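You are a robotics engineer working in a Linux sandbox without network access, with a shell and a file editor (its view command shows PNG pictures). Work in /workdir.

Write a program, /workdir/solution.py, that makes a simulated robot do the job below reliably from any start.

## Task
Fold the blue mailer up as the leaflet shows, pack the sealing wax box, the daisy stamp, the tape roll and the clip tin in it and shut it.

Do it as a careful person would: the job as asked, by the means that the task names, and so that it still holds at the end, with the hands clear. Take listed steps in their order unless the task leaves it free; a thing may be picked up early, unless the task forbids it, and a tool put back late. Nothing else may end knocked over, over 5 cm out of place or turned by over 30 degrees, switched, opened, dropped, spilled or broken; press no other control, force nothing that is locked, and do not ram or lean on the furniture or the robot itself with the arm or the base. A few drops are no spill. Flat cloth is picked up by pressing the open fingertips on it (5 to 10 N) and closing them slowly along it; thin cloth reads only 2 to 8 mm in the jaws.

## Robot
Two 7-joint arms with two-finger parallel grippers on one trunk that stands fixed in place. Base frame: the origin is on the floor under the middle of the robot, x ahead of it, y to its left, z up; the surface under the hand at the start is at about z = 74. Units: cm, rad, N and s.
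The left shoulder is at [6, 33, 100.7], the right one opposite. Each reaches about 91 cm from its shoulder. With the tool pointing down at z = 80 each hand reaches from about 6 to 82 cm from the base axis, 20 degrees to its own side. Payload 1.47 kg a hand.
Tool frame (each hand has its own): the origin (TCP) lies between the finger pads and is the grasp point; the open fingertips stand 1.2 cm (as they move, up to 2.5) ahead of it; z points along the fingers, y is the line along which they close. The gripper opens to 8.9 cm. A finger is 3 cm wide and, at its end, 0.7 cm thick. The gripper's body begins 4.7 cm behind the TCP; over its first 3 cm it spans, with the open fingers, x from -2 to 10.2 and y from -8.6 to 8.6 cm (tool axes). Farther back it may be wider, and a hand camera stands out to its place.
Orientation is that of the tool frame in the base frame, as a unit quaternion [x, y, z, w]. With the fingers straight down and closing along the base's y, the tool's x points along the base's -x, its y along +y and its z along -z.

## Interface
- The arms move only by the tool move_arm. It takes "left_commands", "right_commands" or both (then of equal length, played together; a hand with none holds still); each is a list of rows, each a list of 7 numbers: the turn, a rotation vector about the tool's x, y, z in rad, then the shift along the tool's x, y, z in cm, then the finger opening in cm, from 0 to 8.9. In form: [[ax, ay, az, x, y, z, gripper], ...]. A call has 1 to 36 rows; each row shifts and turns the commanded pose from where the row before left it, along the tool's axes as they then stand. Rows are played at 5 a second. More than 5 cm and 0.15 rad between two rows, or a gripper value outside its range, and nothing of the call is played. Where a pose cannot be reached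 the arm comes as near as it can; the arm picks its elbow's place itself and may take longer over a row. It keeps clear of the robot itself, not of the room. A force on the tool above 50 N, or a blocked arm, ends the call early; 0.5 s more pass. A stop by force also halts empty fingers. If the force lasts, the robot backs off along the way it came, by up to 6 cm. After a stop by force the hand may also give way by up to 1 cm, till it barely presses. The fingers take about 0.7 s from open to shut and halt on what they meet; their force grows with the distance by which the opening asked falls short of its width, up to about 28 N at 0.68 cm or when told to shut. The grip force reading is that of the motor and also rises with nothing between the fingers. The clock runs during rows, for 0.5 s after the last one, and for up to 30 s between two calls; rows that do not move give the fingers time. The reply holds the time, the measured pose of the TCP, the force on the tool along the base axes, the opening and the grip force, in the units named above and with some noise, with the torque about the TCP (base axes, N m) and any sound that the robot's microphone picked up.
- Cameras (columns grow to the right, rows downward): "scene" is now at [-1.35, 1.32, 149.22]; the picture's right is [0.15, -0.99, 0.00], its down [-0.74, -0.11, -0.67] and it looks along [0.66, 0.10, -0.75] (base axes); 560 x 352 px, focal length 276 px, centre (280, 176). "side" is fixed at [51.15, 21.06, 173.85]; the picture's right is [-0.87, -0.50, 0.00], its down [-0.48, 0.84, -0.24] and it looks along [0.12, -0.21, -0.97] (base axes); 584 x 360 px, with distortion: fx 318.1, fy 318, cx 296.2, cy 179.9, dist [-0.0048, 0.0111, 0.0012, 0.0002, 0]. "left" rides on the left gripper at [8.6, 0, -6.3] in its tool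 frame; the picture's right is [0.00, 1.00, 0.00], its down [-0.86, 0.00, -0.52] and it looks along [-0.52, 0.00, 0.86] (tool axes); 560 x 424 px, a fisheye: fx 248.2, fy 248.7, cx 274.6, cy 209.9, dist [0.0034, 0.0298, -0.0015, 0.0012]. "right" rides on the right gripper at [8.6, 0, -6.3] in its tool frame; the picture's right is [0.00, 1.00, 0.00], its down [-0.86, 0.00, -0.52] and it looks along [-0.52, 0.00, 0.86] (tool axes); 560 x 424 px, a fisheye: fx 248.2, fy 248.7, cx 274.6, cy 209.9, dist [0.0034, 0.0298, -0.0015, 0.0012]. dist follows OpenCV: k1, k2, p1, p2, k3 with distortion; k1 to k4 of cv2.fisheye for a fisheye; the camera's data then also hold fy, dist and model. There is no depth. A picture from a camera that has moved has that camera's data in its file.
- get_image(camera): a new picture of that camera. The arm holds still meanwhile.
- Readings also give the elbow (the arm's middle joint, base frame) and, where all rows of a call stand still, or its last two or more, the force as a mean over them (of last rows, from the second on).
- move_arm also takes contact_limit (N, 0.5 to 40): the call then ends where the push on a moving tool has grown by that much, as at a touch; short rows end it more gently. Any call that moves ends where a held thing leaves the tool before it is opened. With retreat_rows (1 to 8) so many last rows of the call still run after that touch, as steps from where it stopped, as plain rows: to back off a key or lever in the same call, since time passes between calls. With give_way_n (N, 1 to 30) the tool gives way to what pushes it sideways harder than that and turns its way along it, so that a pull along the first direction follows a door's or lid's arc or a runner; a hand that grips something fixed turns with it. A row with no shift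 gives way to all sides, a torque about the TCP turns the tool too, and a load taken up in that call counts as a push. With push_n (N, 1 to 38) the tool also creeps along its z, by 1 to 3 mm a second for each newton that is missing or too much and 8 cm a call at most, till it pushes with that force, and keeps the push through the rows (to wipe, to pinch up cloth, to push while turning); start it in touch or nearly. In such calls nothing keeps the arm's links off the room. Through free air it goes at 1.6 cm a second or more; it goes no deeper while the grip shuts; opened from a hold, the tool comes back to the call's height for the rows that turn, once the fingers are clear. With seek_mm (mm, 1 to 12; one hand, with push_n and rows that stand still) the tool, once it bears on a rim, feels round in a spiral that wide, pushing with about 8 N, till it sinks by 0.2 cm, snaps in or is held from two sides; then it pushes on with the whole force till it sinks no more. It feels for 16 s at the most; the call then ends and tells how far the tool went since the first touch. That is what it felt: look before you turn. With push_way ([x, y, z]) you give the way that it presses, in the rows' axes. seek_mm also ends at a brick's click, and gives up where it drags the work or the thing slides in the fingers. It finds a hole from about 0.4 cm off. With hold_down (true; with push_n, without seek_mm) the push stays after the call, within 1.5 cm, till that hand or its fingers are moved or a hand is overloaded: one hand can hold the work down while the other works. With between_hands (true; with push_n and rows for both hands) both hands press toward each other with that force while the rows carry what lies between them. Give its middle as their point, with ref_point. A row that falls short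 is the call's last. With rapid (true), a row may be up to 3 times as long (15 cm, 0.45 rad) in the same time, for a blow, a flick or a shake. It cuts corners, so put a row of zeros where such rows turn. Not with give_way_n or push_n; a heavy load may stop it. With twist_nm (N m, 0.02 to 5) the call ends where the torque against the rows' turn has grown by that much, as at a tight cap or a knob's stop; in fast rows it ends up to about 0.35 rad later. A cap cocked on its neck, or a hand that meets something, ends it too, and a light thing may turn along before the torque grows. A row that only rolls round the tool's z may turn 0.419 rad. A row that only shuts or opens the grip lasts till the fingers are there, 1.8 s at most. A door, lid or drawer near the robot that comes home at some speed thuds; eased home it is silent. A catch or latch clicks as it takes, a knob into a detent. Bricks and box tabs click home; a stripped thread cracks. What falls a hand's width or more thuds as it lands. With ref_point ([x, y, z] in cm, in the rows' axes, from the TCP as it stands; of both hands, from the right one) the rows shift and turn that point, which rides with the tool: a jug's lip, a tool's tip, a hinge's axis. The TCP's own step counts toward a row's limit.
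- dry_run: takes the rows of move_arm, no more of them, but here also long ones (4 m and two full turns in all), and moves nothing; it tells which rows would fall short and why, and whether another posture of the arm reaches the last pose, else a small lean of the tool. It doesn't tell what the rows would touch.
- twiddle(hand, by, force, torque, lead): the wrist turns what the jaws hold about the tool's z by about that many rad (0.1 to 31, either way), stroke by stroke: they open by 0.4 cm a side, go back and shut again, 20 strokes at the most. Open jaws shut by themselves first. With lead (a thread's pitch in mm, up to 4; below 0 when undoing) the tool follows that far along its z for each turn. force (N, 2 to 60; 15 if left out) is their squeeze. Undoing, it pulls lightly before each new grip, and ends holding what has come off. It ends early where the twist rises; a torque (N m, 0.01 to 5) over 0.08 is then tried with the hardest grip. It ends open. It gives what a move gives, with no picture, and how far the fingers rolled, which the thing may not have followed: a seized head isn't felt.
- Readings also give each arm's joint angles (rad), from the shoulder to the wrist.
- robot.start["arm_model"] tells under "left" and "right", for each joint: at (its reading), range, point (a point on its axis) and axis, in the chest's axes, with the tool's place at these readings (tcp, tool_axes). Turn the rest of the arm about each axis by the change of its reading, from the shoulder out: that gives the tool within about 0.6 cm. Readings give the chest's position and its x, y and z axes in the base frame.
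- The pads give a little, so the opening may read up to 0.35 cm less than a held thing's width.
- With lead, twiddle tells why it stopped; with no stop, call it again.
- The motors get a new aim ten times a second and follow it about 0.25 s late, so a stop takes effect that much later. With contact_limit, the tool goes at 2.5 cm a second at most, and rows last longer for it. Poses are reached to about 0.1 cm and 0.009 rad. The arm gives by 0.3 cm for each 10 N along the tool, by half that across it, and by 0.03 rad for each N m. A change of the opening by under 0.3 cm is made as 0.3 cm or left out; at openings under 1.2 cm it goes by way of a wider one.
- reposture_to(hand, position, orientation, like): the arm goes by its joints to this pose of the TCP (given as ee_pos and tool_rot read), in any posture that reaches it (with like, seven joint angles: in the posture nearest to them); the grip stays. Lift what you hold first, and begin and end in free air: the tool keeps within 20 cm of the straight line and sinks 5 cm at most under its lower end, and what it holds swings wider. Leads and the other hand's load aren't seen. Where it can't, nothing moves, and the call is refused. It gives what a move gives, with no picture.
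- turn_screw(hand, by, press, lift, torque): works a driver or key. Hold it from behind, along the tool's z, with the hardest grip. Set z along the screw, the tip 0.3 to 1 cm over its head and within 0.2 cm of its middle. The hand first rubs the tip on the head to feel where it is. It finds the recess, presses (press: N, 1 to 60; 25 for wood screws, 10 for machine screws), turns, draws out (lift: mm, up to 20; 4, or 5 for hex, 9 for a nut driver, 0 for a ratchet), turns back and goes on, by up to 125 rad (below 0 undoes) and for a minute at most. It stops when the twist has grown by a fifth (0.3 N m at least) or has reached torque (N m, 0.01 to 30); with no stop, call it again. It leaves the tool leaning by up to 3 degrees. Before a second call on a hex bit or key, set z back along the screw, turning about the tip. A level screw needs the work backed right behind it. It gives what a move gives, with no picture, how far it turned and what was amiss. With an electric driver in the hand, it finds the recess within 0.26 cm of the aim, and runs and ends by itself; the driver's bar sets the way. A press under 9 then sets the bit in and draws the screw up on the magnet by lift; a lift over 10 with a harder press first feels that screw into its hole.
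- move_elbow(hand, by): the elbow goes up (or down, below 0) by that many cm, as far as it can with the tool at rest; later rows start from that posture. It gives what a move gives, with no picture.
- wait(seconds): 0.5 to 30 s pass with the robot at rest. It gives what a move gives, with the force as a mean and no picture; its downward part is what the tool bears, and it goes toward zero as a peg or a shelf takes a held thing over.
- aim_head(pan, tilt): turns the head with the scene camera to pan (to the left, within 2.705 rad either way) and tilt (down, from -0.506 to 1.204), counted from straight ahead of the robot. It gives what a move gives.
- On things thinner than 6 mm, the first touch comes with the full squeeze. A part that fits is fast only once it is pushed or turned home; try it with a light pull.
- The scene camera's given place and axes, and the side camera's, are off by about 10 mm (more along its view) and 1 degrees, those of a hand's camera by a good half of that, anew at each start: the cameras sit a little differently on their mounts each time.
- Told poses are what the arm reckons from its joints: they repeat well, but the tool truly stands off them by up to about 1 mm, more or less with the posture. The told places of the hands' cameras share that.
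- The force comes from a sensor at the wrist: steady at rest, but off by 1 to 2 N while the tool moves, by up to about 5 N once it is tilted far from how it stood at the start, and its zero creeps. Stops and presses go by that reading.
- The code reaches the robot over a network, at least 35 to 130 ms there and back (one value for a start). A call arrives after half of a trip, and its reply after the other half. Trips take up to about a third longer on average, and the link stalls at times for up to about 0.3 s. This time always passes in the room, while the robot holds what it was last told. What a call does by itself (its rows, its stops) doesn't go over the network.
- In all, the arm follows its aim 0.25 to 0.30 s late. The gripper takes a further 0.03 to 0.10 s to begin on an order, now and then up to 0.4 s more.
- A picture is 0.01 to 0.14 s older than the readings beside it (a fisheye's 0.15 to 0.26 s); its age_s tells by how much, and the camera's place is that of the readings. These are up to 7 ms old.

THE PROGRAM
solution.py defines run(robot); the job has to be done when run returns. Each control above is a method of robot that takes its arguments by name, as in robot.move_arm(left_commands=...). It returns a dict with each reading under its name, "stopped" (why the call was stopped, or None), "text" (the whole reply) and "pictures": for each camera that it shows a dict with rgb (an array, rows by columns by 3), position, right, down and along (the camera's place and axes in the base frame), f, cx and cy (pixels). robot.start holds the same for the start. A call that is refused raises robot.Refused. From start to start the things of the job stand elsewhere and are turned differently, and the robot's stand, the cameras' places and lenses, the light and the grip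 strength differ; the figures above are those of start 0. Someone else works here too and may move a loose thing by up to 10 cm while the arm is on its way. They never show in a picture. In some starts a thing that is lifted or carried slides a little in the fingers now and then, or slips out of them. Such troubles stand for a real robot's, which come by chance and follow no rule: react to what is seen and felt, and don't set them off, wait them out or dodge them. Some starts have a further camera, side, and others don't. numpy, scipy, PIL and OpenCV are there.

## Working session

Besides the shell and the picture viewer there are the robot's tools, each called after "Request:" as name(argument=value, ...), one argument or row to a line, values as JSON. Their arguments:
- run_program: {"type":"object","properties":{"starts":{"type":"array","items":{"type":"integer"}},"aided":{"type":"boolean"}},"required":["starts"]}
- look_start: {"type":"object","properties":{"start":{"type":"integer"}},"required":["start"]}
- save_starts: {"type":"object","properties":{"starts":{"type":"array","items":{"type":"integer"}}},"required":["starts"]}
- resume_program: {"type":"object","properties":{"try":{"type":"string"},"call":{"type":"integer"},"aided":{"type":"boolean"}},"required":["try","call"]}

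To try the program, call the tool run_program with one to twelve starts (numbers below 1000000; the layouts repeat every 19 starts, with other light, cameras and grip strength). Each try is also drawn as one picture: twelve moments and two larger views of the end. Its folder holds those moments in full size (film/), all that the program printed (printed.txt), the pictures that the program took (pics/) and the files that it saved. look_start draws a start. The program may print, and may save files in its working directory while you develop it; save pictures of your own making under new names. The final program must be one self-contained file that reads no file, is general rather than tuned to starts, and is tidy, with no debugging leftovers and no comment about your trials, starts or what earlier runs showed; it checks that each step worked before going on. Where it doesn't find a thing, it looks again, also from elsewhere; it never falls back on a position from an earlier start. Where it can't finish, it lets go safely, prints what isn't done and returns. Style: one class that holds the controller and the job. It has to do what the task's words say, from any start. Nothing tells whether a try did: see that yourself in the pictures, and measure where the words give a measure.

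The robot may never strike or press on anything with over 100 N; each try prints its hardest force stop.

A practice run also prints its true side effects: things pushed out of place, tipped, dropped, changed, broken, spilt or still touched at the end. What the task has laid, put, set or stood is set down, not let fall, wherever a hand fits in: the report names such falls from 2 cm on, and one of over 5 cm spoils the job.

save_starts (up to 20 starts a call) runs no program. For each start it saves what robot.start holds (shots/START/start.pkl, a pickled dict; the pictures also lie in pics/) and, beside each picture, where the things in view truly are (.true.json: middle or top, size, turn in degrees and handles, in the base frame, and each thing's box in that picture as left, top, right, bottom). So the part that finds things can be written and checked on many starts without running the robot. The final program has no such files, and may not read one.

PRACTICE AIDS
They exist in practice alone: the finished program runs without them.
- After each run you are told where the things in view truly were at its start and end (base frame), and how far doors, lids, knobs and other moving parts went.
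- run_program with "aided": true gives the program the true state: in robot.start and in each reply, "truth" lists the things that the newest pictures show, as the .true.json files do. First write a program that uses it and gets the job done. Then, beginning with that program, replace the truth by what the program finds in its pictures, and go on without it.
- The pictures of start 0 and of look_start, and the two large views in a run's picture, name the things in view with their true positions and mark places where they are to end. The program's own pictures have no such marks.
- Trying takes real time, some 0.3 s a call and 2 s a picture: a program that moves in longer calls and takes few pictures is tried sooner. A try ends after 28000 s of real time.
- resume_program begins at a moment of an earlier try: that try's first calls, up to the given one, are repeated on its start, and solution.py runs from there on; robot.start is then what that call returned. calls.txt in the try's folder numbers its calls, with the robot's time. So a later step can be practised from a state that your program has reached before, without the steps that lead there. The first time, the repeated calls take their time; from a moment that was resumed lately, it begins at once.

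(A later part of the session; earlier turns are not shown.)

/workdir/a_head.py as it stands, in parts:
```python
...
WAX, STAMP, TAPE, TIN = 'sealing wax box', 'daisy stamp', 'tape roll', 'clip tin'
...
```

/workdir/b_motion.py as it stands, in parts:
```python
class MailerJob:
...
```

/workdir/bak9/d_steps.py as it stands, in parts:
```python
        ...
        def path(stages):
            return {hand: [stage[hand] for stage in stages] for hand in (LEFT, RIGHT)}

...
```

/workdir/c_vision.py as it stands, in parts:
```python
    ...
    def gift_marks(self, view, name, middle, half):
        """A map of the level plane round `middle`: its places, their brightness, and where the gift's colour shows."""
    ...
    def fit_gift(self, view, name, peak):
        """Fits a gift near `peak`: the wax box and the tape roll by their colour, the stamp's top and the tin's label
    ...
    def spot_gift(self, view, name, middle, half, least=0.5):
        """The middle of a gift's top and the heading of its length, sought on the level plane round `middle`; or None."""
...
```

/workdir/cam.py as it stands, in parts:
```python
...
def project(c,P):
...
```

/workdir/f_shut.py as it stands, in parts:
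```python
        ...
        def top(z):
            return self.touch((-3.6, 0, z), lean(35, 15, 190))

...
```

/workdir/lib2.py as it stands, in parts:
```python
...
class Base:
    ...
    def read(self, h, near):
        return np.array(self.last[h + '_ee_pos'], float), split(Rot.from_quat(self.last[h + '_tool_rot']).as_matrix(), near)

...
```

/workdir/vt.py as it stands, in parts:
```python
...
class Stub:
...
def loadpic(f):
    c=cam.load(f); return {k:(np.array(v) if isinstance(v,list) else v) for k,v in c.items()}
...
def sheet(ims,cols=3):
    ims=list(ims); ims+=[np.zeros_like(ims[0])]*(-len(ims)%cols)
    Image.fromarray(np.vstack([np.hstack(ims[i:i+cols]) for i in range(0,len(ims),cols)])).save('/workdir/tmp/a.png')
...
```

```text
start 115: the program ran to its end; ended at 741 s after 371 calls; force stops 0; side effects: none; picture: runs/064_start115/film.png
truly, at the start (base frame, cm): blue mailer middle [59.1, 21.2, 74.1], turned -69.0 degrees; sealing wax box middle [68.5, -18.8, 75.4], turned -77.0 degrees; blue mailer inside top [59.5, 21.4, 74.2], turned -69.0 degrees; daisy stamp middle [57.8, -11.2, 75.5], turned -170.0 degrees; tape roll middle [65.4, -8.8, 75.4], turned -163.0 degrees; clip tin middle [61.1, -21.7, 75.4], turned -148.0 degrees; gift tray middle [63.4, -15.7, 74.6], turned -163.0 degrees; blue mailer front wall middle [51.3, 18.2, 74.1], turned to 0.0 degrees (shut 90.0, open 0.0); blue mailer left front ear middle [47.3, 28.8, 74.1], turned to -0.0 degrees (shut 90.0, open 0.0); blue mailer left outer wall middle [54.8, 32.4, 74.1], turned to -0.0 degrees (shut 90.0, open 0.0); blue mailer left wall top middle [53.7, 35.3, 74.1], turned to 0.0 degrees (shut 90.0, open 0.0); blue mailer right front ear middle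 [55.4, 7.7, 74.1], turned to -0.0 degrees (shut 90.0, open 0.0); blue mailer left inner wall middle [52.6, 38.1, 74.1], turned to 0.0 degrees (shut 90.0, open 0.0); blue mailer right outer wall middle [63.4, 10.1, 74.1], turned to -0.0 degrees (shut 90.0, open 0.0); blue mailer back wall middle [67.0, 24.3, 74.1], turned to -0.0 degrees (shut 90.0, open 0.0); blue mailer left back ear middle [62.8, 34.8, 74.1], turned to 0.0 degrees (shut 90.0, open 0.0)
truly, at the end (base frame, cm): blue mailer middle [56.8, 15.0, 74.1], turned -90.0 degrees; sealing wax box middle [57.2, 10.6, 75.2], turned 1.0 degrees; blue mailer inside top [57.2, 15.1, 74.2], turned -90.0 degrees; daisy stamp middle [54.8, 14.3, 75.3], turned -179.0 degrees; tape roll middle [54.5, 19.2, 75.2], turned -162.0 degrees; clip tin middle [59.0, 17.4, 75.2], turned -103.0 degrees; blue mailer left wall top middle [56.8, 23.9, 79.8], turned to 87.9 degrees (shut 90.0, open 0.0); blue mailer right wall top middle [56.8, 6.2, 79.8], turned to 93.8 degrees (shut 90.0, open 0.0); blue mailer left lid wing middle [56.8, 23.1, 77.5], turned to 95.1 degrees (shut 90.0, open 0.0); blue mailer left front ear middle [53.7, 23.9, 76.8], turned to 89.5 degrees (shut 90.0, open 0.0); blue mailer left outer wall middle [56.8, 24.2, 77.0], turned to 89.5 degrees (shut 90.0, open 0.0); blue mailer right lid wing middle [56.8, 7.0, 77.5], turned to 94.8 degrees (shut 90.0, open 0.0); blue mailer right front ear middle [53.7, 6.2, 76.8], turned to 89.5 degrees (shut 90.0, open 0.0); blue mailer left inner wall middle [56.8, 23.6, 77.0], turned to 91.5 degrees (shut 90.0, open 0.0); blue mailer right outer wall middle [56.8, 5.9, 77.0], turned to 89.6 degrees (shut 90.0, open 0.0); blue mailer right inner wall middle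 [56.8, 6.4, 77.0], turned to 86.0 degrees (shut 90.0, open 0.0)
truly, parts that move: blue mailer front wall turns from 90 (shut) to 0 (open) degrees: 0 at the start, 0 to 158.4 on the way, 89.5 at the end; blue mailer left front ear turns from 90 (shut) to 0 (open) degrees: -0 at the start, -62.2 to 166.6 on the way, 89.5 at the end; blue mailer left outer wall turns from 90 (shut) to 0 (open) degrees: -0 at the start, -0 to 90.4 on the way, 89.5 at the end; blue mailer left wall top turns from 90 (shut) to 0 (open) degrees: 0 at the start, 0 to 102.7 on the way, 87.9 at the end; blue mailer right front ear turns from 90 (shut) to 0 (open) degrees: -0 at the start, -62.2 to 162 on the way, 89.5 at the end; blue mailer left inner wall turns from 90 (shut) to 0 (open) degrees: 0 at the start, -0.1 to 98.4 on the way, 91.5 at the end; blue mailer right outer wall turns from 90 (shut) to 0 (open) degrees: -0 at the start, -0 to 90.4 on the way, 89.6 at the end; blue mailer back wall turns from 90 (shut) to 0 (open) degrees: -0 at the start, -0 to 157.4 on the way, 90.8 at the end
The mailer is folded, packed and shut.

start 116: the program ran to its end; ended at 87 s after 47 calls; force stops 0; side effects: none; picture: runs/064_start116/film.png
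truly, at the start (base frame, cm): blue mailer middle [61.6, 19.2, 74.1], turned -74.0 degrees; sealing wax box middle [58.6, -16.4, 75.4], turned 164.0 degrees; blue mailer inside top [62.0, 19.3, 74.2], turned -74.0 degrees; daisy stamp middle [70.6, -10.8, 75.5], turned 71.0 degrees; tape roll middle [68.9, -18.7, 75.4], turned 78.0 degrees; clip tin middle [59.9, -8.5, 75.4], turned 93.0 degrees; blue mailer left front ear middle [50.5, 27.7, 74.1], turned to -0.0 degrees (shut 90.0, open 0.0); blue mailer front wall middle [53.5, 16.9, 74.1], turned to 0.0 degrees (shut 90.0, open 0.0); blue mailer left outer wall middle [58.3, 30.7, 74.1], turned to -0.0 degrees (shut 90.0, open 0.0); blue mailer right front ear middle [56.8, 6.0, 74.1], turned to -0.0 degrees (shut 90.0, open 0.0); blue mailer left wall top middle [57.4, 33.6, 74.1], turned to 0.0 degrees (shut 90.0, open 0.0); gift tray middle [63.9, -13.5, 74.6], turned 78.0 degrees; blue mailer left inner wall middle [56.5, 36.5, 74.1], turned to 0.0 degrees (shut 90.0, open 0.0); blue mailer right outer wall middle [64.9, 7.7, 74.1], turned to -0.0 degrees (shut 90.0, open 0.0); blue mailer left back ear middle [66.4, 32.4, 74.1], turned to 0.0 degrees (shut 90.0, open 0.0); blue mailer back wall middle [69.7, 21.6, 74.1], turned to -0.0 degrees (shut 90.0, open 0.0)
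truly, at the end (base frame, cm): blue mailer middle [61.6, 19.2, 74.1], turned -74.0 degrees; sealing wax box middle [58.6, -16.4, 75.4], turned 164.0 degrees; blue mailer inside top [62.0, 19.3, 74.2], turned -74.0 degrees; daisy stamp middle [70.6, -10.8, 75.5], turned 71.0 degrees; tape roll middle [68.9, -18.7, 75.4], turned 78.0 degrees; clip tin middle [59.9, -8.5, 75.4], turned 93.0 degrees; blue mailer left inner wall middle [56.6, 36.5, 74.1], turned to -0.0 degrees (shut 90.0, open 0.0); blue mailer left wall top middle [57.4, 33.6, 74.1], turned to -0.0 degrees (shut 90.0, open 0.0); blue mailer left outer wall middle [58.3, 30.7, 74.1], turned to 0.0 degrees (shut 90.0, open 0.0); blue mailer left front ear middle [50.5, 27.7, 74.1], turned to 0.0 degrees (shut 90.0, open 0.0); blue mailer left back ear middle [66.4, 32.3, 74.1], turned to 0.0 degrees (shut 90.0, open 0.0); blue mailer front wall middle [53.5, 16.8, 74.1], turned to 0.0 degrees (shut 90.0, open 0.0); blue mailer left lid wing middle [75.0, 33.9, 74.1], turned to 0.0 degrees (shut 90.0, open 0.0); blue mailer back wall middle [69.7, 21.5, 74.1], turned to -0.0 degrees (shut 90.0, open 0.0); blue mailer lid middle [77.7, 23.9, 74.1], turned to 0.0 degrees (shut 90.0, open 0.0)
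truly, parts that move: blue mailer left front ear turns from 90 (shut) to 0 (open) degrees: -0 at the start, -0 to -0 on the way, 0 at the end; blue mailer front wall turns from 90 (shut) to 0 (open) degrees: 0 at the start, 0 to 0 on the way, 0 at the end; blue mailer left outer wall turns from 90 (shut) to 0 (open) degrees: -0 at the start, -0 to -0 on the way, 0 at the end; blue mailer right front ear turns from 90 (shut) to 0 (open) degrees: -0 at the start, -0 to -0 on the way, 0 at the end; blue mailer left wall top turns from 90 (shut) to 0 (open) degrees: 0 at the start, 0 to 0 on the way, -0 at the end; blue mailer left inner wall turns from 90 (shut) to 0 (open) degrees: 0 at the start, 0 to 0 on the way, -0 at the end; blue mailer right outer wall turns from 90 (shut) to 0 (open) degrees: -0 at the start, -0 to -0 on the way, 0 at the end; blue mailer left back ear turns from 90 (shut) to 0 (open) degrees: 0 at the start, 0 to 0 on the way, 0 at the end
Stopped: the daisy stamp could not be found. Not done: finding the things, the back wall, the front wall, the right ears, squaring the walls, the right side, the left ears, the left side, packing, the lid's wings, creasing the lid, the tuck flap, shutting the lid.

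start 117: the program ran to its end; ended at 705 s after 359 calls; force stops 0; side effects: none; picture: runs/064_start117/film.png
truly, at the start (base frame, cm): blue mailer middle [63.6, 20.4, 74.1], turned -81.0 degrees; sealing wax box middle [72.8, -9.3, 75.4], turned -4.0 degrees; blue mailer inside top [64.0, 20.5, 74.2], turned -81.0 degrees; daisy stamp middle [62.4, -17.4, 75.5], turned -97.0 degrees; tape roll middle [62.3, -9.4, 75.4], turned -90.0 degrees; clip tin middle [73.4, -17.3, 75.4], turned -75.0 degrees; blue mailer front wall middle [55.2, 19.1, 74.1], turned to 0.0 degrees (shut 90.0, open 0.0); blue mailer right front ear middle [57.1, 8.0, 74.1], turned to -0.0 degrees (shut 90.0, open 0.0); blue mailer left front ear middle [53.6, 30.3, 74.1], turned to -0.0 degrees (shut 90.0, open 0.0); gift tray middle [68.4, -13.4, 74.6], turned -90.0 degrees; blue mailer right outer wall middle [65.4, 8.6, 74.1], turned to -0.0 degrees (shut 90.0, open 0.0); blue mailer right wall top middle [65.9, 5.5, 74.1], turned to 0.0 degrees (shut 90.0, open 0.0); blue mailer left outer wall middle [61.7, 32.2, 74.1], turned to -0.0 degrees (shut 90.0, open 0.0); blue mailer right inner wall middle [66.3, 2.6, 74.1], turned to 0.0 degrees (shut 90.0, open 0.0); blue mailer left wall top middle [61.3, 35.3, 74.1], turned to 0.0 degrees (shut 90.0, open 0.0); blue mailer left inner wall middle [60.8, 38.3, 74.1], turned to 0.0 degrees (shut 90.0, open 0.0)
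truly, at the end (base frame, cm): blue mailer middle [57.1, 15.1, 74.1], turned -90.0 degrees; sealing wax box middle [58.0, 10.4, 75.2], turned 2.0 degrees; blue mailer inside top [57.5, 15.1, 74.2], turned -90.0 degrees; daisy stamp middle [54.9, 14.7, 75.3], turned 0.0 degrees; tape roll middle [54.9, 19.4, 75.2], turned -90.0 degrees; clip tin middle [59.9, 17.4, 75.2], turned -75.0 degrees; blue mailer left wall top middle [57.2, 24.0, 79.8], turned to 87.9 degrees (shut 90.0, open 0.0); blue mailer right wall top middle [57.1, 6.2, 79.8], turned to 88.1 degrees (shut 90.0, open 0.0); blue mailer left front ear middle [54.0, 23.9, 76.8], turned to 89.5 degrees (shut 90.0, open 0.0); blue mailer left lid wing middle [57.1, 23.2, 77.5], turned to 93.9 degrees (shut 90.0, open 0.0); blue mailer right front ear middle [54.0, 6.2, 76.8], turned to 89.5 degrees (shut 90.0, open 0.0); blue mailer right lid wing middle [57.1, 7.0, 77.5], turned to 94.2 degrees (shut 90.0, open 0.0); blue mailer left outer wall middle [57.2, 24.2, 77.0], turned to 89.6 degrees (shut 90.0, open 0.0); blue mailer right outer wall middle [57.1, 6.0, 77.0], turned to 89.6 degrees (shut 90.0, open 0.0); blue mailer left inner wall middle [57.2, 23.7, 77.0], turned to 92.1 degrees (shut 90.0, open 0.0); blue mailer right inner wall middle [57.1, 6.4, 77.0], turned to 92.0 degrees (shut 90.0, open 0.0)
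truly, parts that move: blue mailer front wall turns from 90 (shut) to 0 (open) degrees: 0 at the start, 0 to 159 on the way, 89.4 at the end; blue mailer right front ear turns from 90 (shut) to 0 (open) degrees: -0 at the start, -64.4 to 158.8 on the way, 89.5 at the end; blue mailer left front ear turns from 90 (shut) to 0 (open) degrees: -0 at the start, -64.4 to 165.7 on the way, 89.5 at the end; blue mailer right outer wall turns from 90 (shut) to 0 (open) degrees: -0 at the start, -0 to 90.4 on the way, 89.6 at the end; blue mailer right wall top turns from 90 (shut) to 0 (open) degrees: 0 at the start, 0 to 102.7 on the way, 88.1 at the end; blue mailer left outer wall turns from 90 (shut) to 0 (open) degrees: -0 at the start, -0 to 90.4 on the way, 89.6 at the end; blue mailer right inner wall turns from 90 (shut) to 0 (open) degrees: 0 at the start, 0 to 104.3 on the way, 92 at the end; blue mailer left wall top turns from 90 (shut) to 0 (open) degrees: 0 at the start, 0 to 102.8 on the way, 87.9 at the end
The mailer is folded, packed and shut.

start 118: the program ran to its end; ended at 697 s after 364 calls; force stops 0; side effects: none; picture: runs/064_start118/film.png
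truly, at the start (base frame, cm): blue mailer middle [61.0, 26.5, 74.1], turned -57.0 degrees; sealing wax box middle [68.3, -19.7, 75.4], turned -92.0 degrees; blue mailer inside top [61.3, 26.7, 74.2], turned -57.0 degrees; daisy stamp middle [59.9, -9.5, 75.5], turned 175.0 degrees; tape roll middle [67.9, -9.2, 75.4], turned -178.0 degrees; clip tin middle [60.3, -20.5, 75.4], turned -163.0 degrees; gift tray middle [64.1, -15.3, 74.6], turned -178.0 degrees; blue mailer left front ear middle [47.9, 31.5, 74.1], turned to -0.0 degrees (shut 90.0, open 0.0); blue mailer front wall middle [53.9, 21.9, 74.1], turned to 0.0 degrees (shut 90.0, open 0.0); blue mailer left outer wall middle [54.5, 36.5, 74.1], turned to -0.0 degrees (shut 90.0, open 0.0); blue mailer left wall top middle [52.9, 39.1, 74.1], turned to 0.0 degrees (shut 90.0, open 0.0); blue mailer left inner wall middle [51.2, 41.7, 74.1], turned to 0.0 degrees (shut 90.0, open 0.0); blue mailer right front ear middle [60.0, 12.5, 74.1], turned to -0.0 degrees (shut 90.0, open 0.0); blue mailer left back ear middle [61.9, 40.4, 74.1], turned to 0.0 degrees (shut 90.0, open 0.0); blue mailer right outer wall middle [67.4, 16.4, 74.1], turned to -0.0 degrees (shut 90.0, open 0.0); blue mailer back wall middle [68.1, 31.0, 74.1], turned to -0.0 degrees (shut 90.0, open 0.0)
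truly, at the end (base frame, cm): blue mailer middle [57.3, 15.0, 74.1], turned -89.0 degrees; sealing wax box middle [57.6, 10.5, 75.2], turned 2.0 degrees; blue mailer inside top [57.7, 15.0, 74.2], turned -89.0 degrees; daisy stamp middle [55.2, 14.4, 75.3], turned -179.0 degrees; tape roll middle [55.1, 19.2, 75.2], turned -180.0 degrees; clip tin middle [59.5, 17.5, 75.2], turned -162.0 degrees; blue mailer left wall top middle [57.2, 23.9, 79.8], turned to 88.4 degrees (shut 90.0, open 0.0); blue mailer right wall top middle [57.4, 6.2, 79.8], turned to 88.2 degrees (shut 90.0, open 0.0); blue mailer right front ear middle [54.2, 6.1, 76.8], turned to 89.5 degrees (shut 90.0, open 0.0); blue mailer left front ear middle [54.0, 23.9, 76.8], turned to 89.5 degrees (shut 90.0, open 0.0); blue mailer left lid wing middle [57.1, 23.1, 77.5], turned to 95.4 degrees (shut 90.0, open 0.0); blue mailer right lid wing middle [57.3, 6.9, 77.5], turned to 94.2 degrees (shut 90.0, open 0.0); blue mailer left outer wall middle [57.2, 24.1, 77.0], turned to 89.5 degrees (shut 90.0, open 0.0); blue mailer right outer wall middle [57.4, 5.9, 77.0], turned to 89.6 degrees (shut 90.0, open 0.0); blue mailer left inner wall middle [57.2, 23.6, 77.0], turned to 90.9 degrees (shut 90.0, open 0.0); blue mailer right inner wall middle [57.3, 6.4, 77.0], turned to 91.9 degrees (shut 90.0, open 0.0)
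truly, parts that move: blue mailer left front ear turns from 90 (shut) to 0 (open) degrees: -0 at the start, -64.7 to 166.1 on the way, 89.5 at the end; blue mailer front wall turns from 90 (shut) to 0 (open) degrees: 0 at the start, -1.1 to 159.1 on the way, 89.4 at the end; blue mailer left outer wall turns from 90 (shut) to 0 (open) degrees: -0 at the start, -0 to 90.4 on the way, 89.5 at the end; blue mailer left wall top turns from 90 (shut) to 0 (open) degrees: 0 at the start, 0 to 102.8 on the way, 88.4 at the end; blue mailer left inner wall turns from 90 (shut) to 0 (open) degrees: 0 at the start, 0 to 97.1 on the way, 90.9 at the end; blue mailer right front ear turns from 90 (shut) to 0 (open) degrees: -0 at the start, -64.7 to 162.2 on the way, 89.5 at the end; blue mailer left back ear turns from 90 (shut) to 0 (open) degrees: 0 at the start, -33.3 to 157.9 on the way, 89.5 at the end; blue mailer right outer wall turns from 90 (shut) to 0 (open) degrees: -0 at the start, -0.2 to 90.4 on the way, 89.6 at the end
The mailer is folded, packed and shut.

start 119: the program ran to its end; ended at 739 s after 376 calls; force stops 0; side effects: none; picture: runs/064_start119/film.png
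truly, at the start (base frame, cm): blue mailer middle [62.6, 28.7, 74.1], turned -87.0 degrees; sealing wax box middle [65.2, -7.4, 75.4], turned 79.0 degrees; blue mailer inside top [63.0, 28.7, 74.2], turned -87.0 degrees; daisy stamp middle [71.8, -18.8, 75.5], turned -14.0 degrees; tape roll middle [63.9, -17.8, 75.4], turned -7.0 degrees; clip tin middle [73.2, -7.9, 75.4], turned 8.0 degrees; blue mailer right front ear middle [54.9, 17.0, 74.1], turned to -0.0 degrees (shut 90.0, open 0.0); blue mailer front wall middle [54.2, 28.3, 74.1], turned to -0.0 degrees (shut 90.0, open 0.0); blue mailer right outer wall middle [63.2, 16.8, 74.1], turned to -0.0 degrees (shut 90.0, open 0.0); blue mailer right wall top middle [63.4, 13.7, 74.1], turned to 0.0 degrees (shut 90.0, open 0.0); blue mailer left front ear middle [53.8, 39.6, 74.1], turned to -0.0 degrees (shut 90.0, open 0.0); blue mailer right inner wall middle [63.5, 10.7, 74.1], turned to 0.0 degrees (shut 90.0, open 0.0); gift tray middle [68.6, -12.4, 74.6], turned -7.0 degrees; blue mailer left outer wall middle [62.0, 40.6, 74.1], turned to -0.0 degrees (shut 90.0, open 0.0); blue mailer right back ear middle [71.5, 17.8, 74.1], turned to 0.0 degrees (shut 90.0, open 0.0); blue mailer back wall middle [71.1, 29.1, 74.1], turned to -0.0 degrees (shut 90.0, open 0.0)
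truly, at the end (base frame, cm): blue mailer middle [62.0, 14.7, 74.1], turned -91.0 degrees; sealing wax box middle [62.2, 10.2, 75.2], turned 0.0 degrees; blue mailer inside top [62.4, 14.7, 74.2], turned -91.0 degrees; daisy stamp middle [59.9, 14.1, 75.3], turned 0.0 degrees; tape roll middle [59.8, 18.7, 75.2], turned -4.0 degrees; clip tin middle [64.6, 16.9, 75.2], turned 7.0 degrees; blue mailer right wall top middle [61.8, 5.8, 79.8], turned to 93.6 degrees (shut 90.0, open 0.0); blue mailer left wall top middle [62.2, 23.6, 79.8], turned to 88.3 degrees (shut 90.0, open 0.0); blue mailer right front ear middle [58.7, 5.9, 76.8], turned to 89.5 degrees (shut 90.0, open 0.0); blue mailer left front ear middle [59.0, 23.6, 76.8], turned to 89.5 degrees (shut 90.0, open 0.0); blue mailer right lid wing middle [61.8, 6.6, 77.5], turned to 95.3 degrees (shut 90.0, open 0.0); blue mailer right outer wall middle [61.8, 5.6, 77.0], turned to 89.5 degrees (shut 90.0, open 0.0); blue mailer left lid wing middle [62.1, 22.8, 77.5], turned to 94.8 degrees (shut 90.0, open 0.0); blue mailer left outer wall middle [62.2, 23.8, 77.0], turned to 89.6 degrees (shut 90.0, open 0.0); blue mailer right inner wall middle [61.9, 6.1, 77.0], turned to 85.7 degrees (shut 90.0, open 0.0); blue mailer left inner wall middle [62.2, 23.3, 77.0], turned to 91.8 degrees (shut 90.0, open 0.0)
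truly, parts that move: blue mailer right front ear turns from 90 (shut) to 0 (open) degrees: -0 at the start, -61.9 to 161.7 on the way, 89.5 at the end; blue mailer front wall turns from 90 (shut) to 0 (open) degrees: -0 at the start, -0 to 158.3 on the way, 89.4 at the end; blue mailer right outer wall turns from 90 (shut) to 0 (open) degrees: -0 at the start, -0 to 90.4 on the way, 89.5 at the end; blue mailer right wall top turns from 90 (shut) to 0 (open) degrees: 0 at the start, 0 to 102.5 on the way, 93.6 at the end; blue mailer left front ear turns from 90 (shut) to 0 (open) degrees: -0 at the start, -61.9 to 161.4 on the way, 89.5 at the end; blue mailer right inner wall turns from 90 (shut) to 0 (open) degrees: 0 at the start, 0 to 104 on the way, 85.7 at the end; blue mailer left outer wall turns from 90 (shut) to 0 (open) degrees: -0 at the start, -0 to 89.9 on the way, 89.6 at the end; blue mailer right back ear turns from 90 (shut) to 0 (open) degrees: 0 at the start, -52.6 to 155 on the way, 89.5 at the end
The mailer is folded, packed and shut.

start 120: the program ran to its end; ended at 723 s after 369 calls; force stops 0; side effects: none; picture: runs/064_start120/film.png
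truly, at the start (base frame, cm): blue mailer middle [58.5, 24.5, 74.1], turned -72.0 degrees; sealing wax box middle [59.5, -13.0, 75.4], turned 86.0 degrees; blue mailer inside top [58.9, 24.6, 74.2], turned -72.0 degrees; daisy stamp middle [67.5, -23.5, 75.5], turned -7.0 degrees; tape roll middle [59.5, -23.5, 75.4], turned 0.0 degrees; clip tin middle [67.5, -12.5, 75.4], turned 15.0 degrees; blue mailer front wall middle [50.5, 21.9, 74.1], turned to 0.0 degrees (shut 90.0, open 0.0); blue mailer left front ear middle [47.1, 32.7, 74.1], turned to -0.0 degrees (shut 90.0, open 0.0); blue mailer right front ear middle [54.0, 11.2, 74.1], turned to -0.0 degrees (shut 90.0, open 0.0); blue mailer left outer wall middle [54.8, 35.9, 74.1], turned to -0.0 degrees (shut 90.0, open 0.0); blue mailer left wall top middle [53.9, 38.8, 74.1], turned to 0.0 degrees (shut 90.0, open 0.0); blue mailer right outer wall middle [62.1, 13.1, 74.1], turned to -0.0 degrees (shut 90.0, open 0.0); blue mailer back wall middle [66.5, 27.1, 74.1], turned to -0.0 degrees (shut 90.0, open 0.0); blue mailer left inner wall middle [53.0, 41.7, 74.1], turned to 0.0 degrees (shut 90.0, open 0.0); blue mailer right wall top middle [63.1, 10.2, 74.1], turned to 0.0 degrees (shut 90.0, open 0.0); gift tray middle [63.5, -17.5, 74.6], turned 0.0 degrees
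truly, at the end (base frame, cm): blue mailer middle [56.9, 14.5, 74.1], turned -90.0 degrees; sealing wax box middle [57.2, 10.0, 75.2], turned 0.0 degrees; blue mailer inside top [57.3, 14.5, 74.2], turned -90.0 degrees; daisy stamp middle [54.9, 13.8, 75.3], turned 1.0 degrees; tape roll middle [54.5, 18.6, 75.2], turned 0.0 degrees; clip tin middle [59.2, 16.8, 75.2], turned 12.0 degrees; blue mailer left wall top middle [57.0, 23.4, 79.8], turned to 88.5 degrees (shut 90.0, open 0.0); blue mailer right wall top middle [56.9, 5.6, 79.8], turned to 88.0 degrees (shut 90.0, open 0.0); blue mailer left lid wing middle [56.9, 22.6, 77.5], turned to 94.3 degrees (shut 90.0, open 0.0); blue mailer left front ear middle [53.8, 23.4, 76.8], turned to 89.5 degrees (shut 90.0, open 0.0); blue mailer right lid wing middle [56.8, 6.4, 77.5], turned to 93.9 degrees (shut 90.0, open 0.0); blue mailer right front ear middle [53.7, 5.7, 76.8], turned to 89.5 degrees (shut 90.0, open 0.0); blue mailer left outer wall middle [57.0, 23.6, 77.0], turned to 89.6 degrees (shut 90.0, open 0.0); blue mailer right outer wall middle [56.9, 5.4, 77.0], turned to 89.6 degrees (shut 90.0, open 0.0); blue mailer left inner wall middle [56.9, 23.1, 77.0], turned to 91.6 degrees (shut 90.0, open 0.0); blue mailer right inner wall middle [56.9, 5.9, 77.0], turned to 92.1 degrees (shut 90.0, open 0.0)
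truly, parts that move: blue mailer front wall turns from 90 (shut) to 0 (open) degrees: 0 at the start, 0 to 159.6 on the way, 89.4 at the end; blue mailer left front ear turns from 90 (shut) to 0 (open) degrees: -0 at the start, -66.5 to 166.2 on the way, 89.5 at the end; blue mailer right front ear turns from 90 (shut) to 0 (open) degrees: -0 at the start, -66.5 to 162.3 on the way, 89.5 at the end; blue mailer left outer wall turns from 90 (shut) to 0 (open) degrees: -0 at the start, -0 to 90.4 on the way, 89.6 at the end; blue mailer left wall top turns from 90 (shut) to 0 (open) degrees: 0 at the start, 0 to 102.8 on the way, 88.5 at the end; blue mailer right outer wall turns from 90 (shut) to 0 (open) degrees: -0 at the start, -0 to 90.4 on the way, 89.6 at the end; blue mailer back wall turns from 90 (shut) to 0 (open) degrees: -0 at the start, -0 to 158.4 on the way, 91.1 at the end; blue mailer left inner wall turns from 90 (shut) to 0 (open) degrees: 0 at the start, 0 to 106.2 on the way, 91.6 at the end
The mailer is folded, packed and shut.

start 121: the program ran to its end; ended at 667 s after 349 calls; force stops 0; side effects: none; picture: runs/064_start121/film.png
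truly, at the start (base frame, cm): blue mailer middle [60.6, 13.0, 74.1], turned -75.0 degrees; sealing wax box middle [69.7, -21.1, 75.4], turned 11.0 degrees; blue mailer inside top [61.0, 13.1, 74.2], turned -75.0 degrees; daisy stamp middle [61.7, -31.6, 75.5], turned -82.0 degrees; tape roll middle [59.6, -23.9, 75.4], turned -75.0 degrees; clip tin middle [72.3, -28.7, 75.4], turned -60.0 degrees; blue mailer front wall middle [52.5, 10.8, 74.1], turned to 0.0 degrees (shut 90.0, open 0.0); blue mailer left front ear middle [49.7, 21.7, 74.1], turned to -0.0 degrees (shut 90.0, open 0.0); blue mailer right front ear middle [55.5, -0.1, 74.1], turned to -0.0 degrees (shut 90.0, open 0.0); blue mailer left outer wall middle [57.5, 24.5, 74.1], turned to -0.0 degrees (shut 90.0, open 0.0); blue mailer left wall top middle [56.7, 27.5, 74.1], turned to 0.0 degrees (shut 90.0, open 0.0); blue mailer right outer wall middle [63.7, 1.4, 74.1], turned to -0.0 degrees (shut 90.0, open 0.0); blue mailer left inner wall middle [55.9, 30.4, 74.1], turned to 0.0 degrees (shut 90.0, open 0.0); blue mailer right wall top middle [64.5, -1.5, 74.1], turned to 0.0 degrees (shut 90.0, open 0.0); blue mailer back wall middle [68.8, 15.2, 74.1], turned to -0.0 degrees (shut 90.0, open 0.0); blue mailer right inner wall middle [65.3, -4.5, 74.1], turned to 0.0 degrees (shut 90.0, open 0.0)
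truly, at the end (base frame, cm): blue mailer middle [56.9, 6.6, 74.1], turned -89.0 degrees; sealing wax box middle [57.5, 2.1, 75.2], turned 1.0 degrees; blue mailer inside top [57.3, 6.6, 74.2], turned -89.0 degrees; daisy stamp middle [54.9, 6.1, 75.3], turned 2.0 degrees; tape roll middle [54.7, 10.7, 75.2], turned -31.0 degrees; clip tin middle [59.7, 9.1, 75.2], turned -59.0 degrees; blue mailer left wall top middle [56.8, 15.5, 79.8], turned to 88.4 degrees (shut 90.0, open 0.0); blue mailer right wall top middle [57.1, -2.3, 79.8], turned to 88.8 degrees (shut 90.0, open 0.0); blue mailer left lid wing middle [56.8, 14.7, 77.5], turned to 95.0 degrees (shut 90.0, open 0.0); blue mailer right front ear middle [53.9, -2.3, 76.8], turned to 89.5 degrees (shut 90.0, open 0.0); blue mailer left front ear middle [53.7, 15.4, 76.8], turned to 89.5 degrees (shut 90.0, open 0.0); blue mailer right lid wing middle [57.0, -1.5, 77.5], turned to 94.9 degrees (shut 90.0, open 0.0); blue mailer left outer wall middle [56.8, 15.7, 77.0], turned to 89.6 degrees (shut 90.0, open 0.0); blue mailer right outer wall middle [57.1, -2.5, 77.0], turned to 89.6 degrees (shut 90.0, open 0.0); blue mailer left inner wall middle [56.8, 15.2, 77.0], turned to 91.7 degrees (shut 90.0, open 0.0); blue mailer right inner wall middle [57.1, -2.0, 77.0], turned to 91.4 degrees (shut 90.0, open 0.0)
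truly, parts that move: blue mailer front wall turns from 90 (shut) to 0 (open) degrees: 0 at the start, 0 to 160.8 on the way, 89.5 at the end; blue mailer left front ear turns from 90 (shut) to 0 (open) degrees: -0 at the start, -71.3 to 165.1 on the way, 89.5 at the end; blue mailer right front ear turns from 90 (shut) to 0 (open) degrees: -0 at the start, -71.3 to 162.8 on the way, 89.5 at the end; blue mailer left outer wall turns from 90 (shut) to 0 (open) degrees: -0 at the start, -0 to 90.4 on the way, 89.6 at the end; blue mailer left wall top turns from 90 (shut) to 0 (open) degrees: 0 at the start, 0 to 102.8 on the way, 88.4 at the end; blue mailer right outer wall turns from 90 (shut) to 0 (open) degrees: -0 at the start, -0 to 90.4 on the way, 89.6 at the end; blue mailer left inner wall turns from 90 (shut) to 0 (open) degrees: 0 at the start, 0 to 105.6 on the way, 91.7 at the end; blue mailer right wall top turns from 90 (shut) to 0 (open) degrees: 0 at the start, 0 to 102.8 on the way, 88.8 at the end
The mailer is folded, packed and shut.

start 122: the program ran to its end; ended at 706 s after 359 calls; force stops 0; side effects: none; picture: runs/064_start122/film.png
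truly, at the start (base frame, cm): blue mailer middle [61.8, 27.5, 74.1], turned -95.0 degrees; sealing wax box middle [71.7, -6.7, 75.4], turned 1.0 degrees; blue mailer inside top [62.2, 27.5, 74.2], turned -95.0 degrees; daisy stamp middle [61.8, -15.5, 75.5], turned -92.0 degrees; tape roll middle [61.2, -7.5, 75.4], turned -85.0 degrees; clip tin middle [72.8, -14.6, 75.4], turned -70.0 degrees; blue mailer right front ear middle [52.6, 16.9, 74.1], turned to -0.0 degrees (shut 90.0, open 0.0); blue mailer front wall middle [53.4, 28.2, 74.1], turned to -0.0 degrees (shut 90.0, open 0.0); blue mailer right outer wall middle [60.8, 15.6, 74.1], turned to -0.0 degrees (shut 90.0, open 0.0); blue mailer right wall top middle [60.6, 12.6, 74.1], turned to 0.0 degrees (shut 90.0, open 0.0); blue mailer right inner wall middle [60.3, 9.5, 74.1], turned to 0.0 degrees (shut 90.0, open 0.0); blue mailer left front ear middle [54.4, 39.5, 74.1], turned to -0.0 degrees (shut 90.0, open 0.0); blue mailer right back ear middle [69.1, 15.6, 74.1], turned to 0.0 degrees (shut 90.0, open 0.0); blue mailer left outer wall middle [62.7, 39.4, 74.1], turned to -0.0 degrees (shut 90.0, open 0.0); blue mailer back wall middle [70.2, 26.9, 74.1], turned to -0.0 degrees (shut 90.0, open 0.0); blue mailer left wall top middle [63.0, 42.5, 74.1], turned to 0.0 degrees (shut 90.0, open 0.0)
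truly, at the end (base frame, cm): blue mailer middle [62.0, 16.0, 74.1], turned -90.0 degrees; sealing wax box middle [62.3, 11.6, 75.2], turned 0.0 degrees; blue mailer inside top [62.4, 16.0, 74.2], turned -90.0 degrees; daisy stamp middle [59.5, 15.5, 75.3], turned 1.0 degrees; tape roll middle [59.5, 20.2, 75.2], turned -83.0 degrees; clip tin middle [64.4, 18.2, 75.2], turned -70.0 degrees; blue mailer left wall top middle [62.1, 24.9, 79.8], turned to 87.7 degrees (shut 90.0, open 0.0); blue mailer right wall top middle [62.0, 7.1, 79.8], turned to 91.6 degrees (shut 90.0, open 0.0); blue mailer left front ear middle [58.9, 24.9, 76.8], turned to 89.5 degrees (shut 90.0, open 0.0); blue mailer right front ear middle [58.8, 7.2, 76.8], turned to 89.5 degrees (shut 90.0, open 0.0); blue mailer left lid wing middle [62.0, 24.1, 77.5], turned to 95.0 degrees (shut 90.0, open 0.0); blue mailer right lid wing middle [61.9, 7.9, 77.5], turned to 93.4 degrees (shut 90.0, open 0.0); blue mailer left outer wall middle [62.1, 25.1, 77.0], turned to 89.6 degrees (shut 90.0, open 0.0); blue mailer right outer wall middle [62.0, 6.9, 77.0], turned to 89.5 degrees (shut 90.0, open 0.0); blue mailer left inner wall middle [62.1, 24.6, 77.0], turned to 92.3 degrees (shut 90.0, open 0.0); blue mailer right inner wall middle [62.0, 7.4, 77.0], turned to 87.9 degrees (shut 90.0, open 0.0)
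truly, parts that move: blue mailer right front ear turns from 90 (shut) to 0 (open) degrees: -0 at the start, -61.8 to 160.4 on the way, 89.5 at the end; blue mailer front wall turns from 90 (shut) to 0 (open) degrees: -0 at the start, -0 to 158.4 on the way, 89.4 at the end; blue mailer right outer wall turns from 90 (shut) to 0 (open) degrees: -0 at the start, -0 to 90.4 on the way, 89.5 at the end; blue mailer right wall top turns from 90 (shut) to 0 (open) degrees: 0 at the start, 0 to 102.9 on the way, 91.6 at the end; blue mailer right inner wall turns from 90 (shut) to 0 (open) degrees: 0 at the start, 0 to 106.1 on the way, 87.9 at the end; blue mailer left front ear turns from 90 (shut) to 0 (open) degrees: -0 at the start, -61.8 to 164.6 on the way, 89.5 at the end; blue mailer right back ear turns from 90 (shut) to 0 (open) degrees: 0 at the start, -55.4 to 156.1 on the way, 89.5 at the end; blue mailer left outer wall turns from 90 (shut) to 0 (open) degrees: -0 at the start, -0 to 90.4 on the way, 89.6 at the end
The mailer is folded, packed and shut.

start 123: the program ran to its end; ended at 751 s after 395 calls; force stops 0; side effects: none; picture: runs/064_start123/film.png
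truly, at the start (base frame, cm): blue mailer middle [61.1, 18.7, 74.1], turned -93.0 degrees; sealing wax box middle [70.1, -20.4, 75.4], turned -77.0 degrees; blue mailer inside top [61.5, 18.6, 74.2], turned -93.0 degrees; daisy stamp middle [59.4, -12.7, 75.5], turned -170.0 degrees; tape roll middle [67.0, -10.4, 75.4], turned -163.0 degrees; clip tin middle [62.6, -23.3, 75.4], turned -148.0 degrees; blue mailer front wall middle [52.7, 19.2, 74.1], turned to 0.0 degrees (shut 90.0, open 0.0); blue mailer right front ear middle [52.2, 7.9, 74.1], turned to -0.0 degrees (shut 90.0, open 0.0); blue mailer right outer wall middle [60.4, 6.7, 74.1], turned to -0.0 degrees (shut 90.0, open 0.0); blue mailer back wall middle [69.5, 18.2, 74.1], turned to -0.0 degrees (shut 90.0, open 0.0); blue mailer right wall top middle [60.2, 3.7, 74.1], turned to 0.0 degrees (shut 90.0, open 0.0); blue mailer left front ear middle [53.5, 30.4, 74.1], turned to -0.0 degrees (shut 90.0, open 0.0); blue mailer right back ear middle [68.7, 6.9, 74.1], turned to 0.0 degrees (shut 90.0, open 0.0); blue mailer left outer wall middle [61.8, 30.6, 74.1], turned to -0.0 degrees (shut 90.0, open 0.0); blue mailer right inner wall middle [60.0, 0.6, 74.1], turned to 0.0 degrees (shut 90.0, open 0.0); blue mailer left wall top middle [62.0, 33.7, 74.1], turned to 0.0 degrees (shut 90.0, open 0.0)
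truly, at the end (base frame, cm): blue mailer middle [56.8, 15.1, 74.1], turned -90.0 degrees; sealing wax box middle [57.1, 10.6, 75.2], turned 0.0 degrees; daisy stamp middle [54.7, 14.7, 75.3], turned -179.0 degrees; tape roll middle [54.4, 19.6, 75.2], turned -164.0 degrees; clip tin middle [59.5, 17.5, 75.2], turned -104.0 degrees; blue mailer left wall top middle [56.8, 24.0, 79.8], turned to 89.0 degrees (shut 90.0, open 0.0); blue mailer right wall top middle [56.8, 6.3, 79.8], turned to 87.9 degrees (shut 90.0, open 0.0); blue mailer left lid wing middle [56.8, 23.2, 77.5], turned to 94.8 degrees (shut 90.0, open 0.0); blue mailer right lid wing middle [56.7, 7.1, 77.5], turned to 94.4 degrees (shut 90.0, open 0.0); blue mailer left front ear middle [53.7, 24.0, 76.8], turned to 89.5 degrees (shut 90.0, open 0.0); blue mailer left outer wall middle [56.8, 24.2, 77.0], turned to 89.5 degrees (shut 90.0, open 0.0); blue mailer right outer wall middle [56.8, 6.0, 77.0], turned to 89.6 degrees (shut 90.0, open 0.0); blue mailer right inner wall middle [56.8, 6.5, 77.0], turned to 92.2 degrees (shut 90.0, open 0.0); blue mailer left inner wall middle [56.8, 23.7, 77.0], turned to 90.6 degrees (shut 90.0, open 0.0); blue mailer right back ear middle [59.9, 6.3, 76.8], turned to 89.5 degrees (shut 90.0, open 0.0); blue mailer left back ear middle [59.9, 24.0, 76.8], turned to 89.5 degrees (shut 90.0, open 0.0)
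truly, parts that move: blue mailer front wall turns from 90 (shut) to 0 (open) degrees: 0 at the start, 0 to 159.3 on the way, 89.5 at the end; blue mailer right front ear turns from 90 (shut) to 0 (open) degrees: -0 at the start, -65.5 to 159.4 on the way, 89.5 at the end; blue mailer right outer wall turns from 90 (shut) to 0 (open) degrees: -0 at the start, -0 to 90.4 on the way, 89.6 at the end; blue mailer back wall turns from 90 (shut) to 0 (open) degrees: -0 at the start, -0 to 157.1 on the way, 90.7 at the end; blue mailer right wall top turns from 90 (shut) to 0 (open) degrees: 0 at the start, 0 to 102.9 on the way, 87.9 at the end; blue mailer left front ear turns from 90 (shut) to 0 (open) degrees: -0 at the start, -65.5 to 161.3 on the way, 89.5 at the end; blue mailer right back ear turns from 90 (shut) to 0 (open) degrees: 0 at the start, -55.8 to 158 on the way, 89.5 at the end; blue mailer left outer wall turns from 90 (shut) to 0 (open) degrees: -0 at the start, -0 to 89.8 on the way, 89.5 at the end
The mailer is folded, packed and shut.
```

```bash
cd /workdir; python3 - <<'E'
from PIL import Image, ImageDraw
import glob,os
fs=sorted(glob.glob('runs/064_start112/pics/*right.png'))[-10:-4]+sorted(glob.glob('runs/064_start116/pics/*right.png'))[-4:-1]
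print([os.path.basename(f)[:3] for f in fs])
M=Image.new('RGB',(560*3,424*((len(fs)+2)//3)))
for i,f in enumerate(fs):
    im=Image.open(f).convert('RGB').rotate(180); ImageDraw.Draw(im).text((5,5),f[9:],fill=(255,255,0)); M.paste(im,((i%3)*560,(i//3)*424))
M.save('tmp/a.png')
E
ls runs/064_start112/pics | grep right.png | tail -16 | tr '\n' ' '; cat runs/064_start116/pics/$(ls runs/064_start116/pics | grep right.json | tail -1)
```

```text
['272', '276', '280', '284', '290', '294', '046', '049', '053']
176_right.png 246_right.png 249_right.png 253_right.png 259_right.png 265_right.png 272_right.png 276_right.png 280_right.png 284_right.png 290_right.png 294_right.png 299_right.png 303_right.png 309_right.png 313_right.png {"position": [51.31, -43.58, 106.3], "right": [-0.0041, 1.0, 0.0], "down": [0.8552, 0.0035, 0.5182], "along": [0.5182, 0.0022, -0.8552], "f": 248.2, "cx": 274.6, "cy": 209.9, "fy": 248.7, "dist": [0.0034, 0.0298, -0.0015, 0.0012], "model": "fisheye", "age_s": 0.242}
```

View /workdir/tmp/a.png

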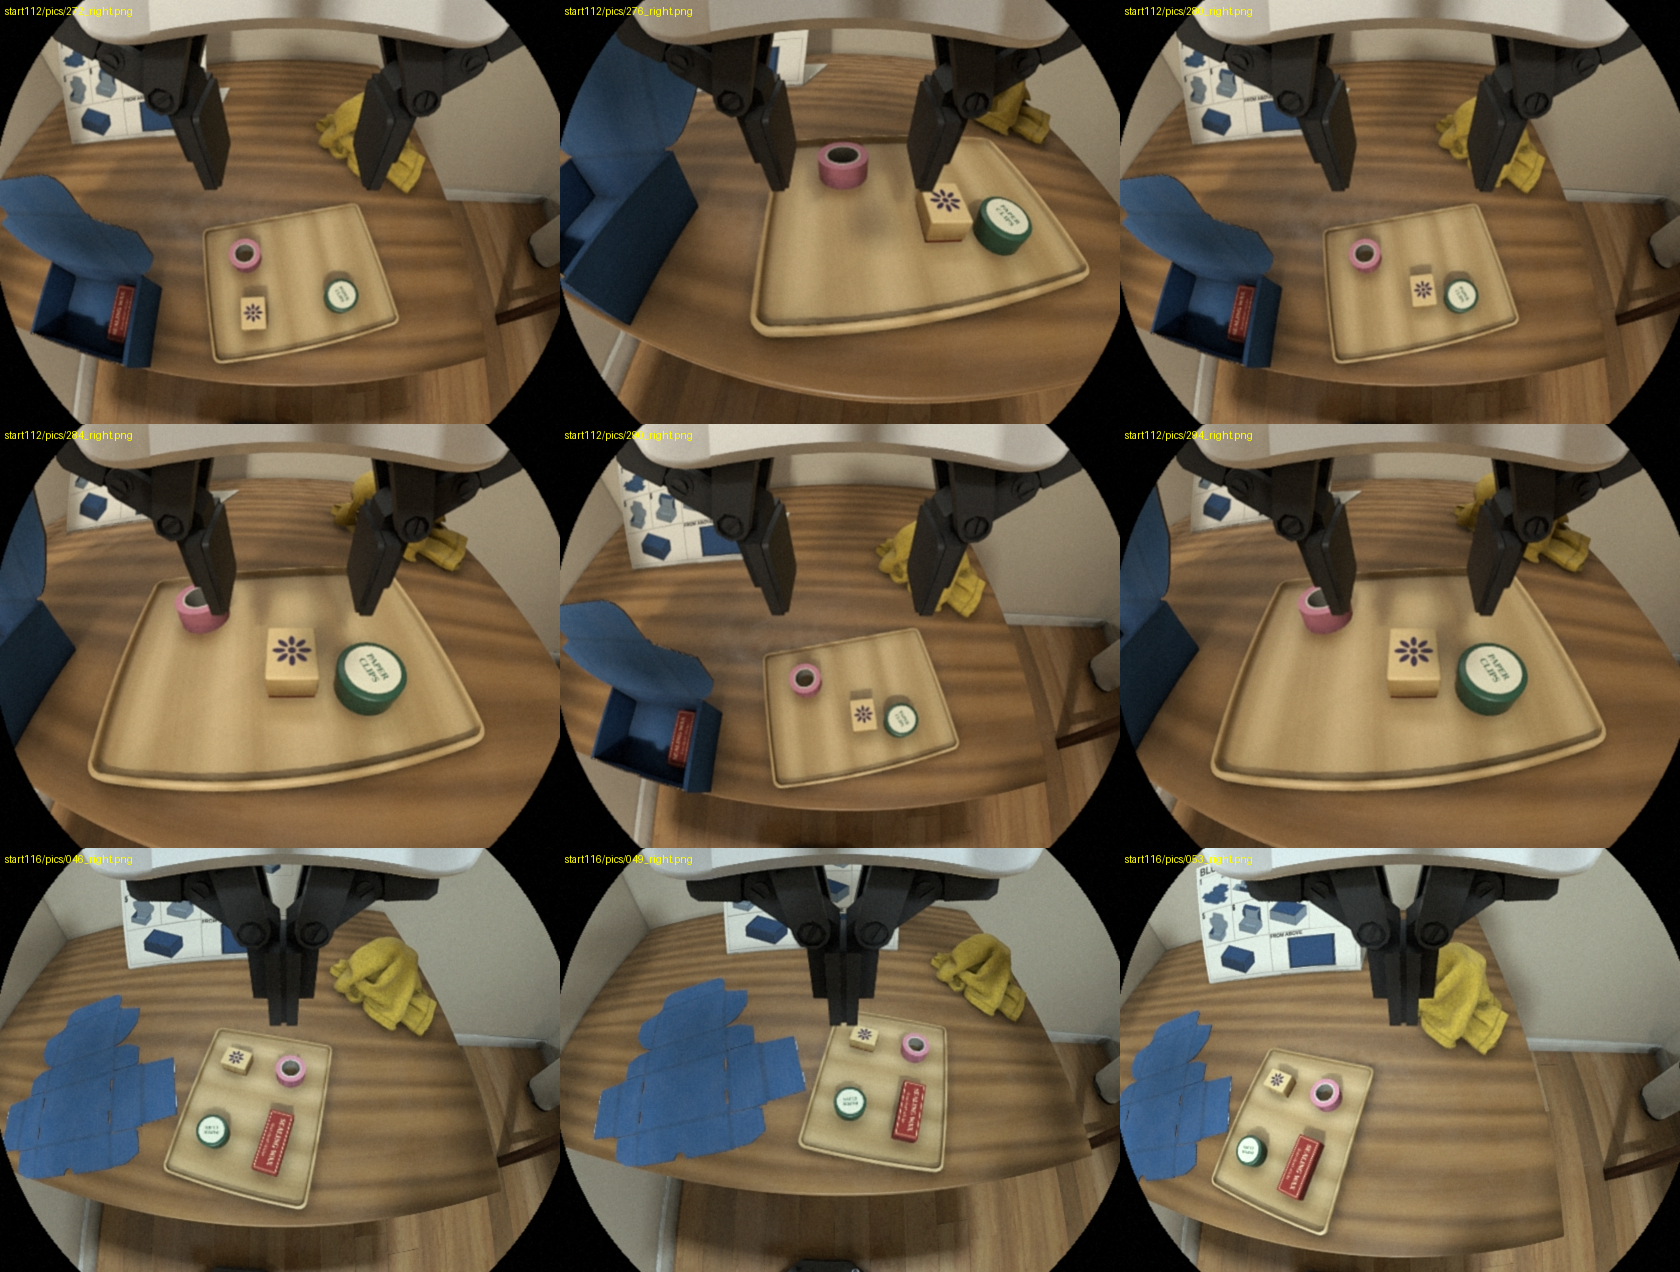

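```bash
cd /workdir; cat cam.py | head -30; cat > tmp/s1.py <<'E'
exec(open('/workdir/vt.py').read())
b=MailerJob(Stub(0))
ims=[]
for f,p,half in (('112/pics/284',(59.9,-13.5),(4,4)),('112/pics/294',(59.9,-13.5),(4,4)),('112/pics/280',(59.9,-13.5),(4,4)),('116/pics/046',(70.6,-10.8),(4,4)),('116/pics/053',(70.6,-10.8),(4,4)),('116/pics/049',(70.6,-10.8),(4,4))):
    v=loadpic(f'/workdir/runs/064_start{f}_right.png'); v['camera']='right'
    m=np.r_[p,76.6]; r=b.spot_gift(v,STAMP,m,half,least=0)
    places,light,marks=b.gift_marks(v,STAMP,m,(5,5))
    px=b.project(v,places)[0].astype(np.float32); rgb=cv2.remap(v['rgb'],px,None,cv2.INTER_LINEAR)
    c=rgb[28:52,28:52].reshape(-1,3).astype(float)+4; top=np.median(c,0)
    print(f,r and (r[0]-m,r[1]),b.fit_gift(v,STAMP,r[0])[0] if r else None,marks.sum(),'top',top,np.log(top[0]/top[1]),np.log(top[2]/top[1]))
    o=rgb.copy(); o[marks]=(255,0,0); ims.append(cv2.resize(np.vstack([rgb,o]),None,fx=3,fy=3,interpolation=cv2.INTER_NEAREST))
sheet(ims,6)
E
python3 tmp/s1.py; ls shots | wc -l
```

```text
import numpy as np, cv2, json
from PIL import Image
def load(path):
    c=json.load(open(path.replace('.png','.json'))); c['rgb']=np.array(Image.open(path).convert('RGB')); return c
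def project(c,P):
    P=np.asarray(P,float); d=P-np.array(c['position'])
    x,y,z=d@np.array(c['right']),d@np.array(c['down']),d@np.array(c['along'])
    f=c['f'];fy=c.get('fy',f)
    if c.get('model')=='fisheye':
        r=np.hypot(x,y)+1e-9; t=np.arctan2(r,z); k=c['dist']; t2=t*t
        td=t*(1+t2*(k[0]+t2*(k[1]+t2*(k[2]+t2*k[3])))); u=x/r*td; v=y/r*td
    else:
        u=x/z; v=y/z
        if 'dist' in c:
            k1,k2,p1,p2,k3=c['dist']; r2=u*u+v*v; s=1+r2*(k1+r2*(k2+r2*k3))
            u,v=u*s+2*p1*u*v+p2*(r2+2*u*u), v*s+p1*(r2+2*v*v)+2*p2*u*v
    return np.stack([c['cx']+f*u,c['cy']+fy*v],-1)
def rectify(c,o,yaw,xr,yr,z,res=20):
    xs=np.arange(xr[1],xr[0],-1/res); ys=np.arange(yr[1],yr[0],-1/res)
    X,Y=np.meshgrid(xs,ys,indexing='ij'); ca,sa=np.cos(yaw),np.sin(yaw)
    P=np.stack([o[0]+ca*X-sa*Y,o[1]+sa*X+ca*Y,np.full_like(X,z)],-1)
    uv=project(c,P).astype(np.float32)
    return cv2.remap(c['rgb'],uv[...,0],uv[...,1],cv2.INTER_CUBIC)
112/pics/284 (array([-1.58, -0.61,  0.  ]), np.float64(6.0)) 0.79662585 207 top [181.  156.5 112. ] 0.14544102128561778 -0.3345571386851134
112/pics/294 (array([-1.58, -0.61,  0.  ]), np.float64(6.0)) 0.7741302 207 top [175. 151. 108.] 0.14750613710858965 -0.33514860969070465
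112/pics/280 (array([-1.38, -0.56,  0.  ]), np.float64(4.5)) 0.950669 189 top [159. 135.  99.] 0.16362942378180212 -0.3101549283038396
116/pics/046 None None 61 top [177.  168.5 141. ] 0.0492139827814128 -0.1781758594142481
116/pics/053 None None 24 top [200. 190. 155.] 0.05129329438755048 -0.20359895524123955
116/pics/049 None None 42 top [185.  174.5 138. ] 0.05843108343584306 -0.2346710564852772
19
```

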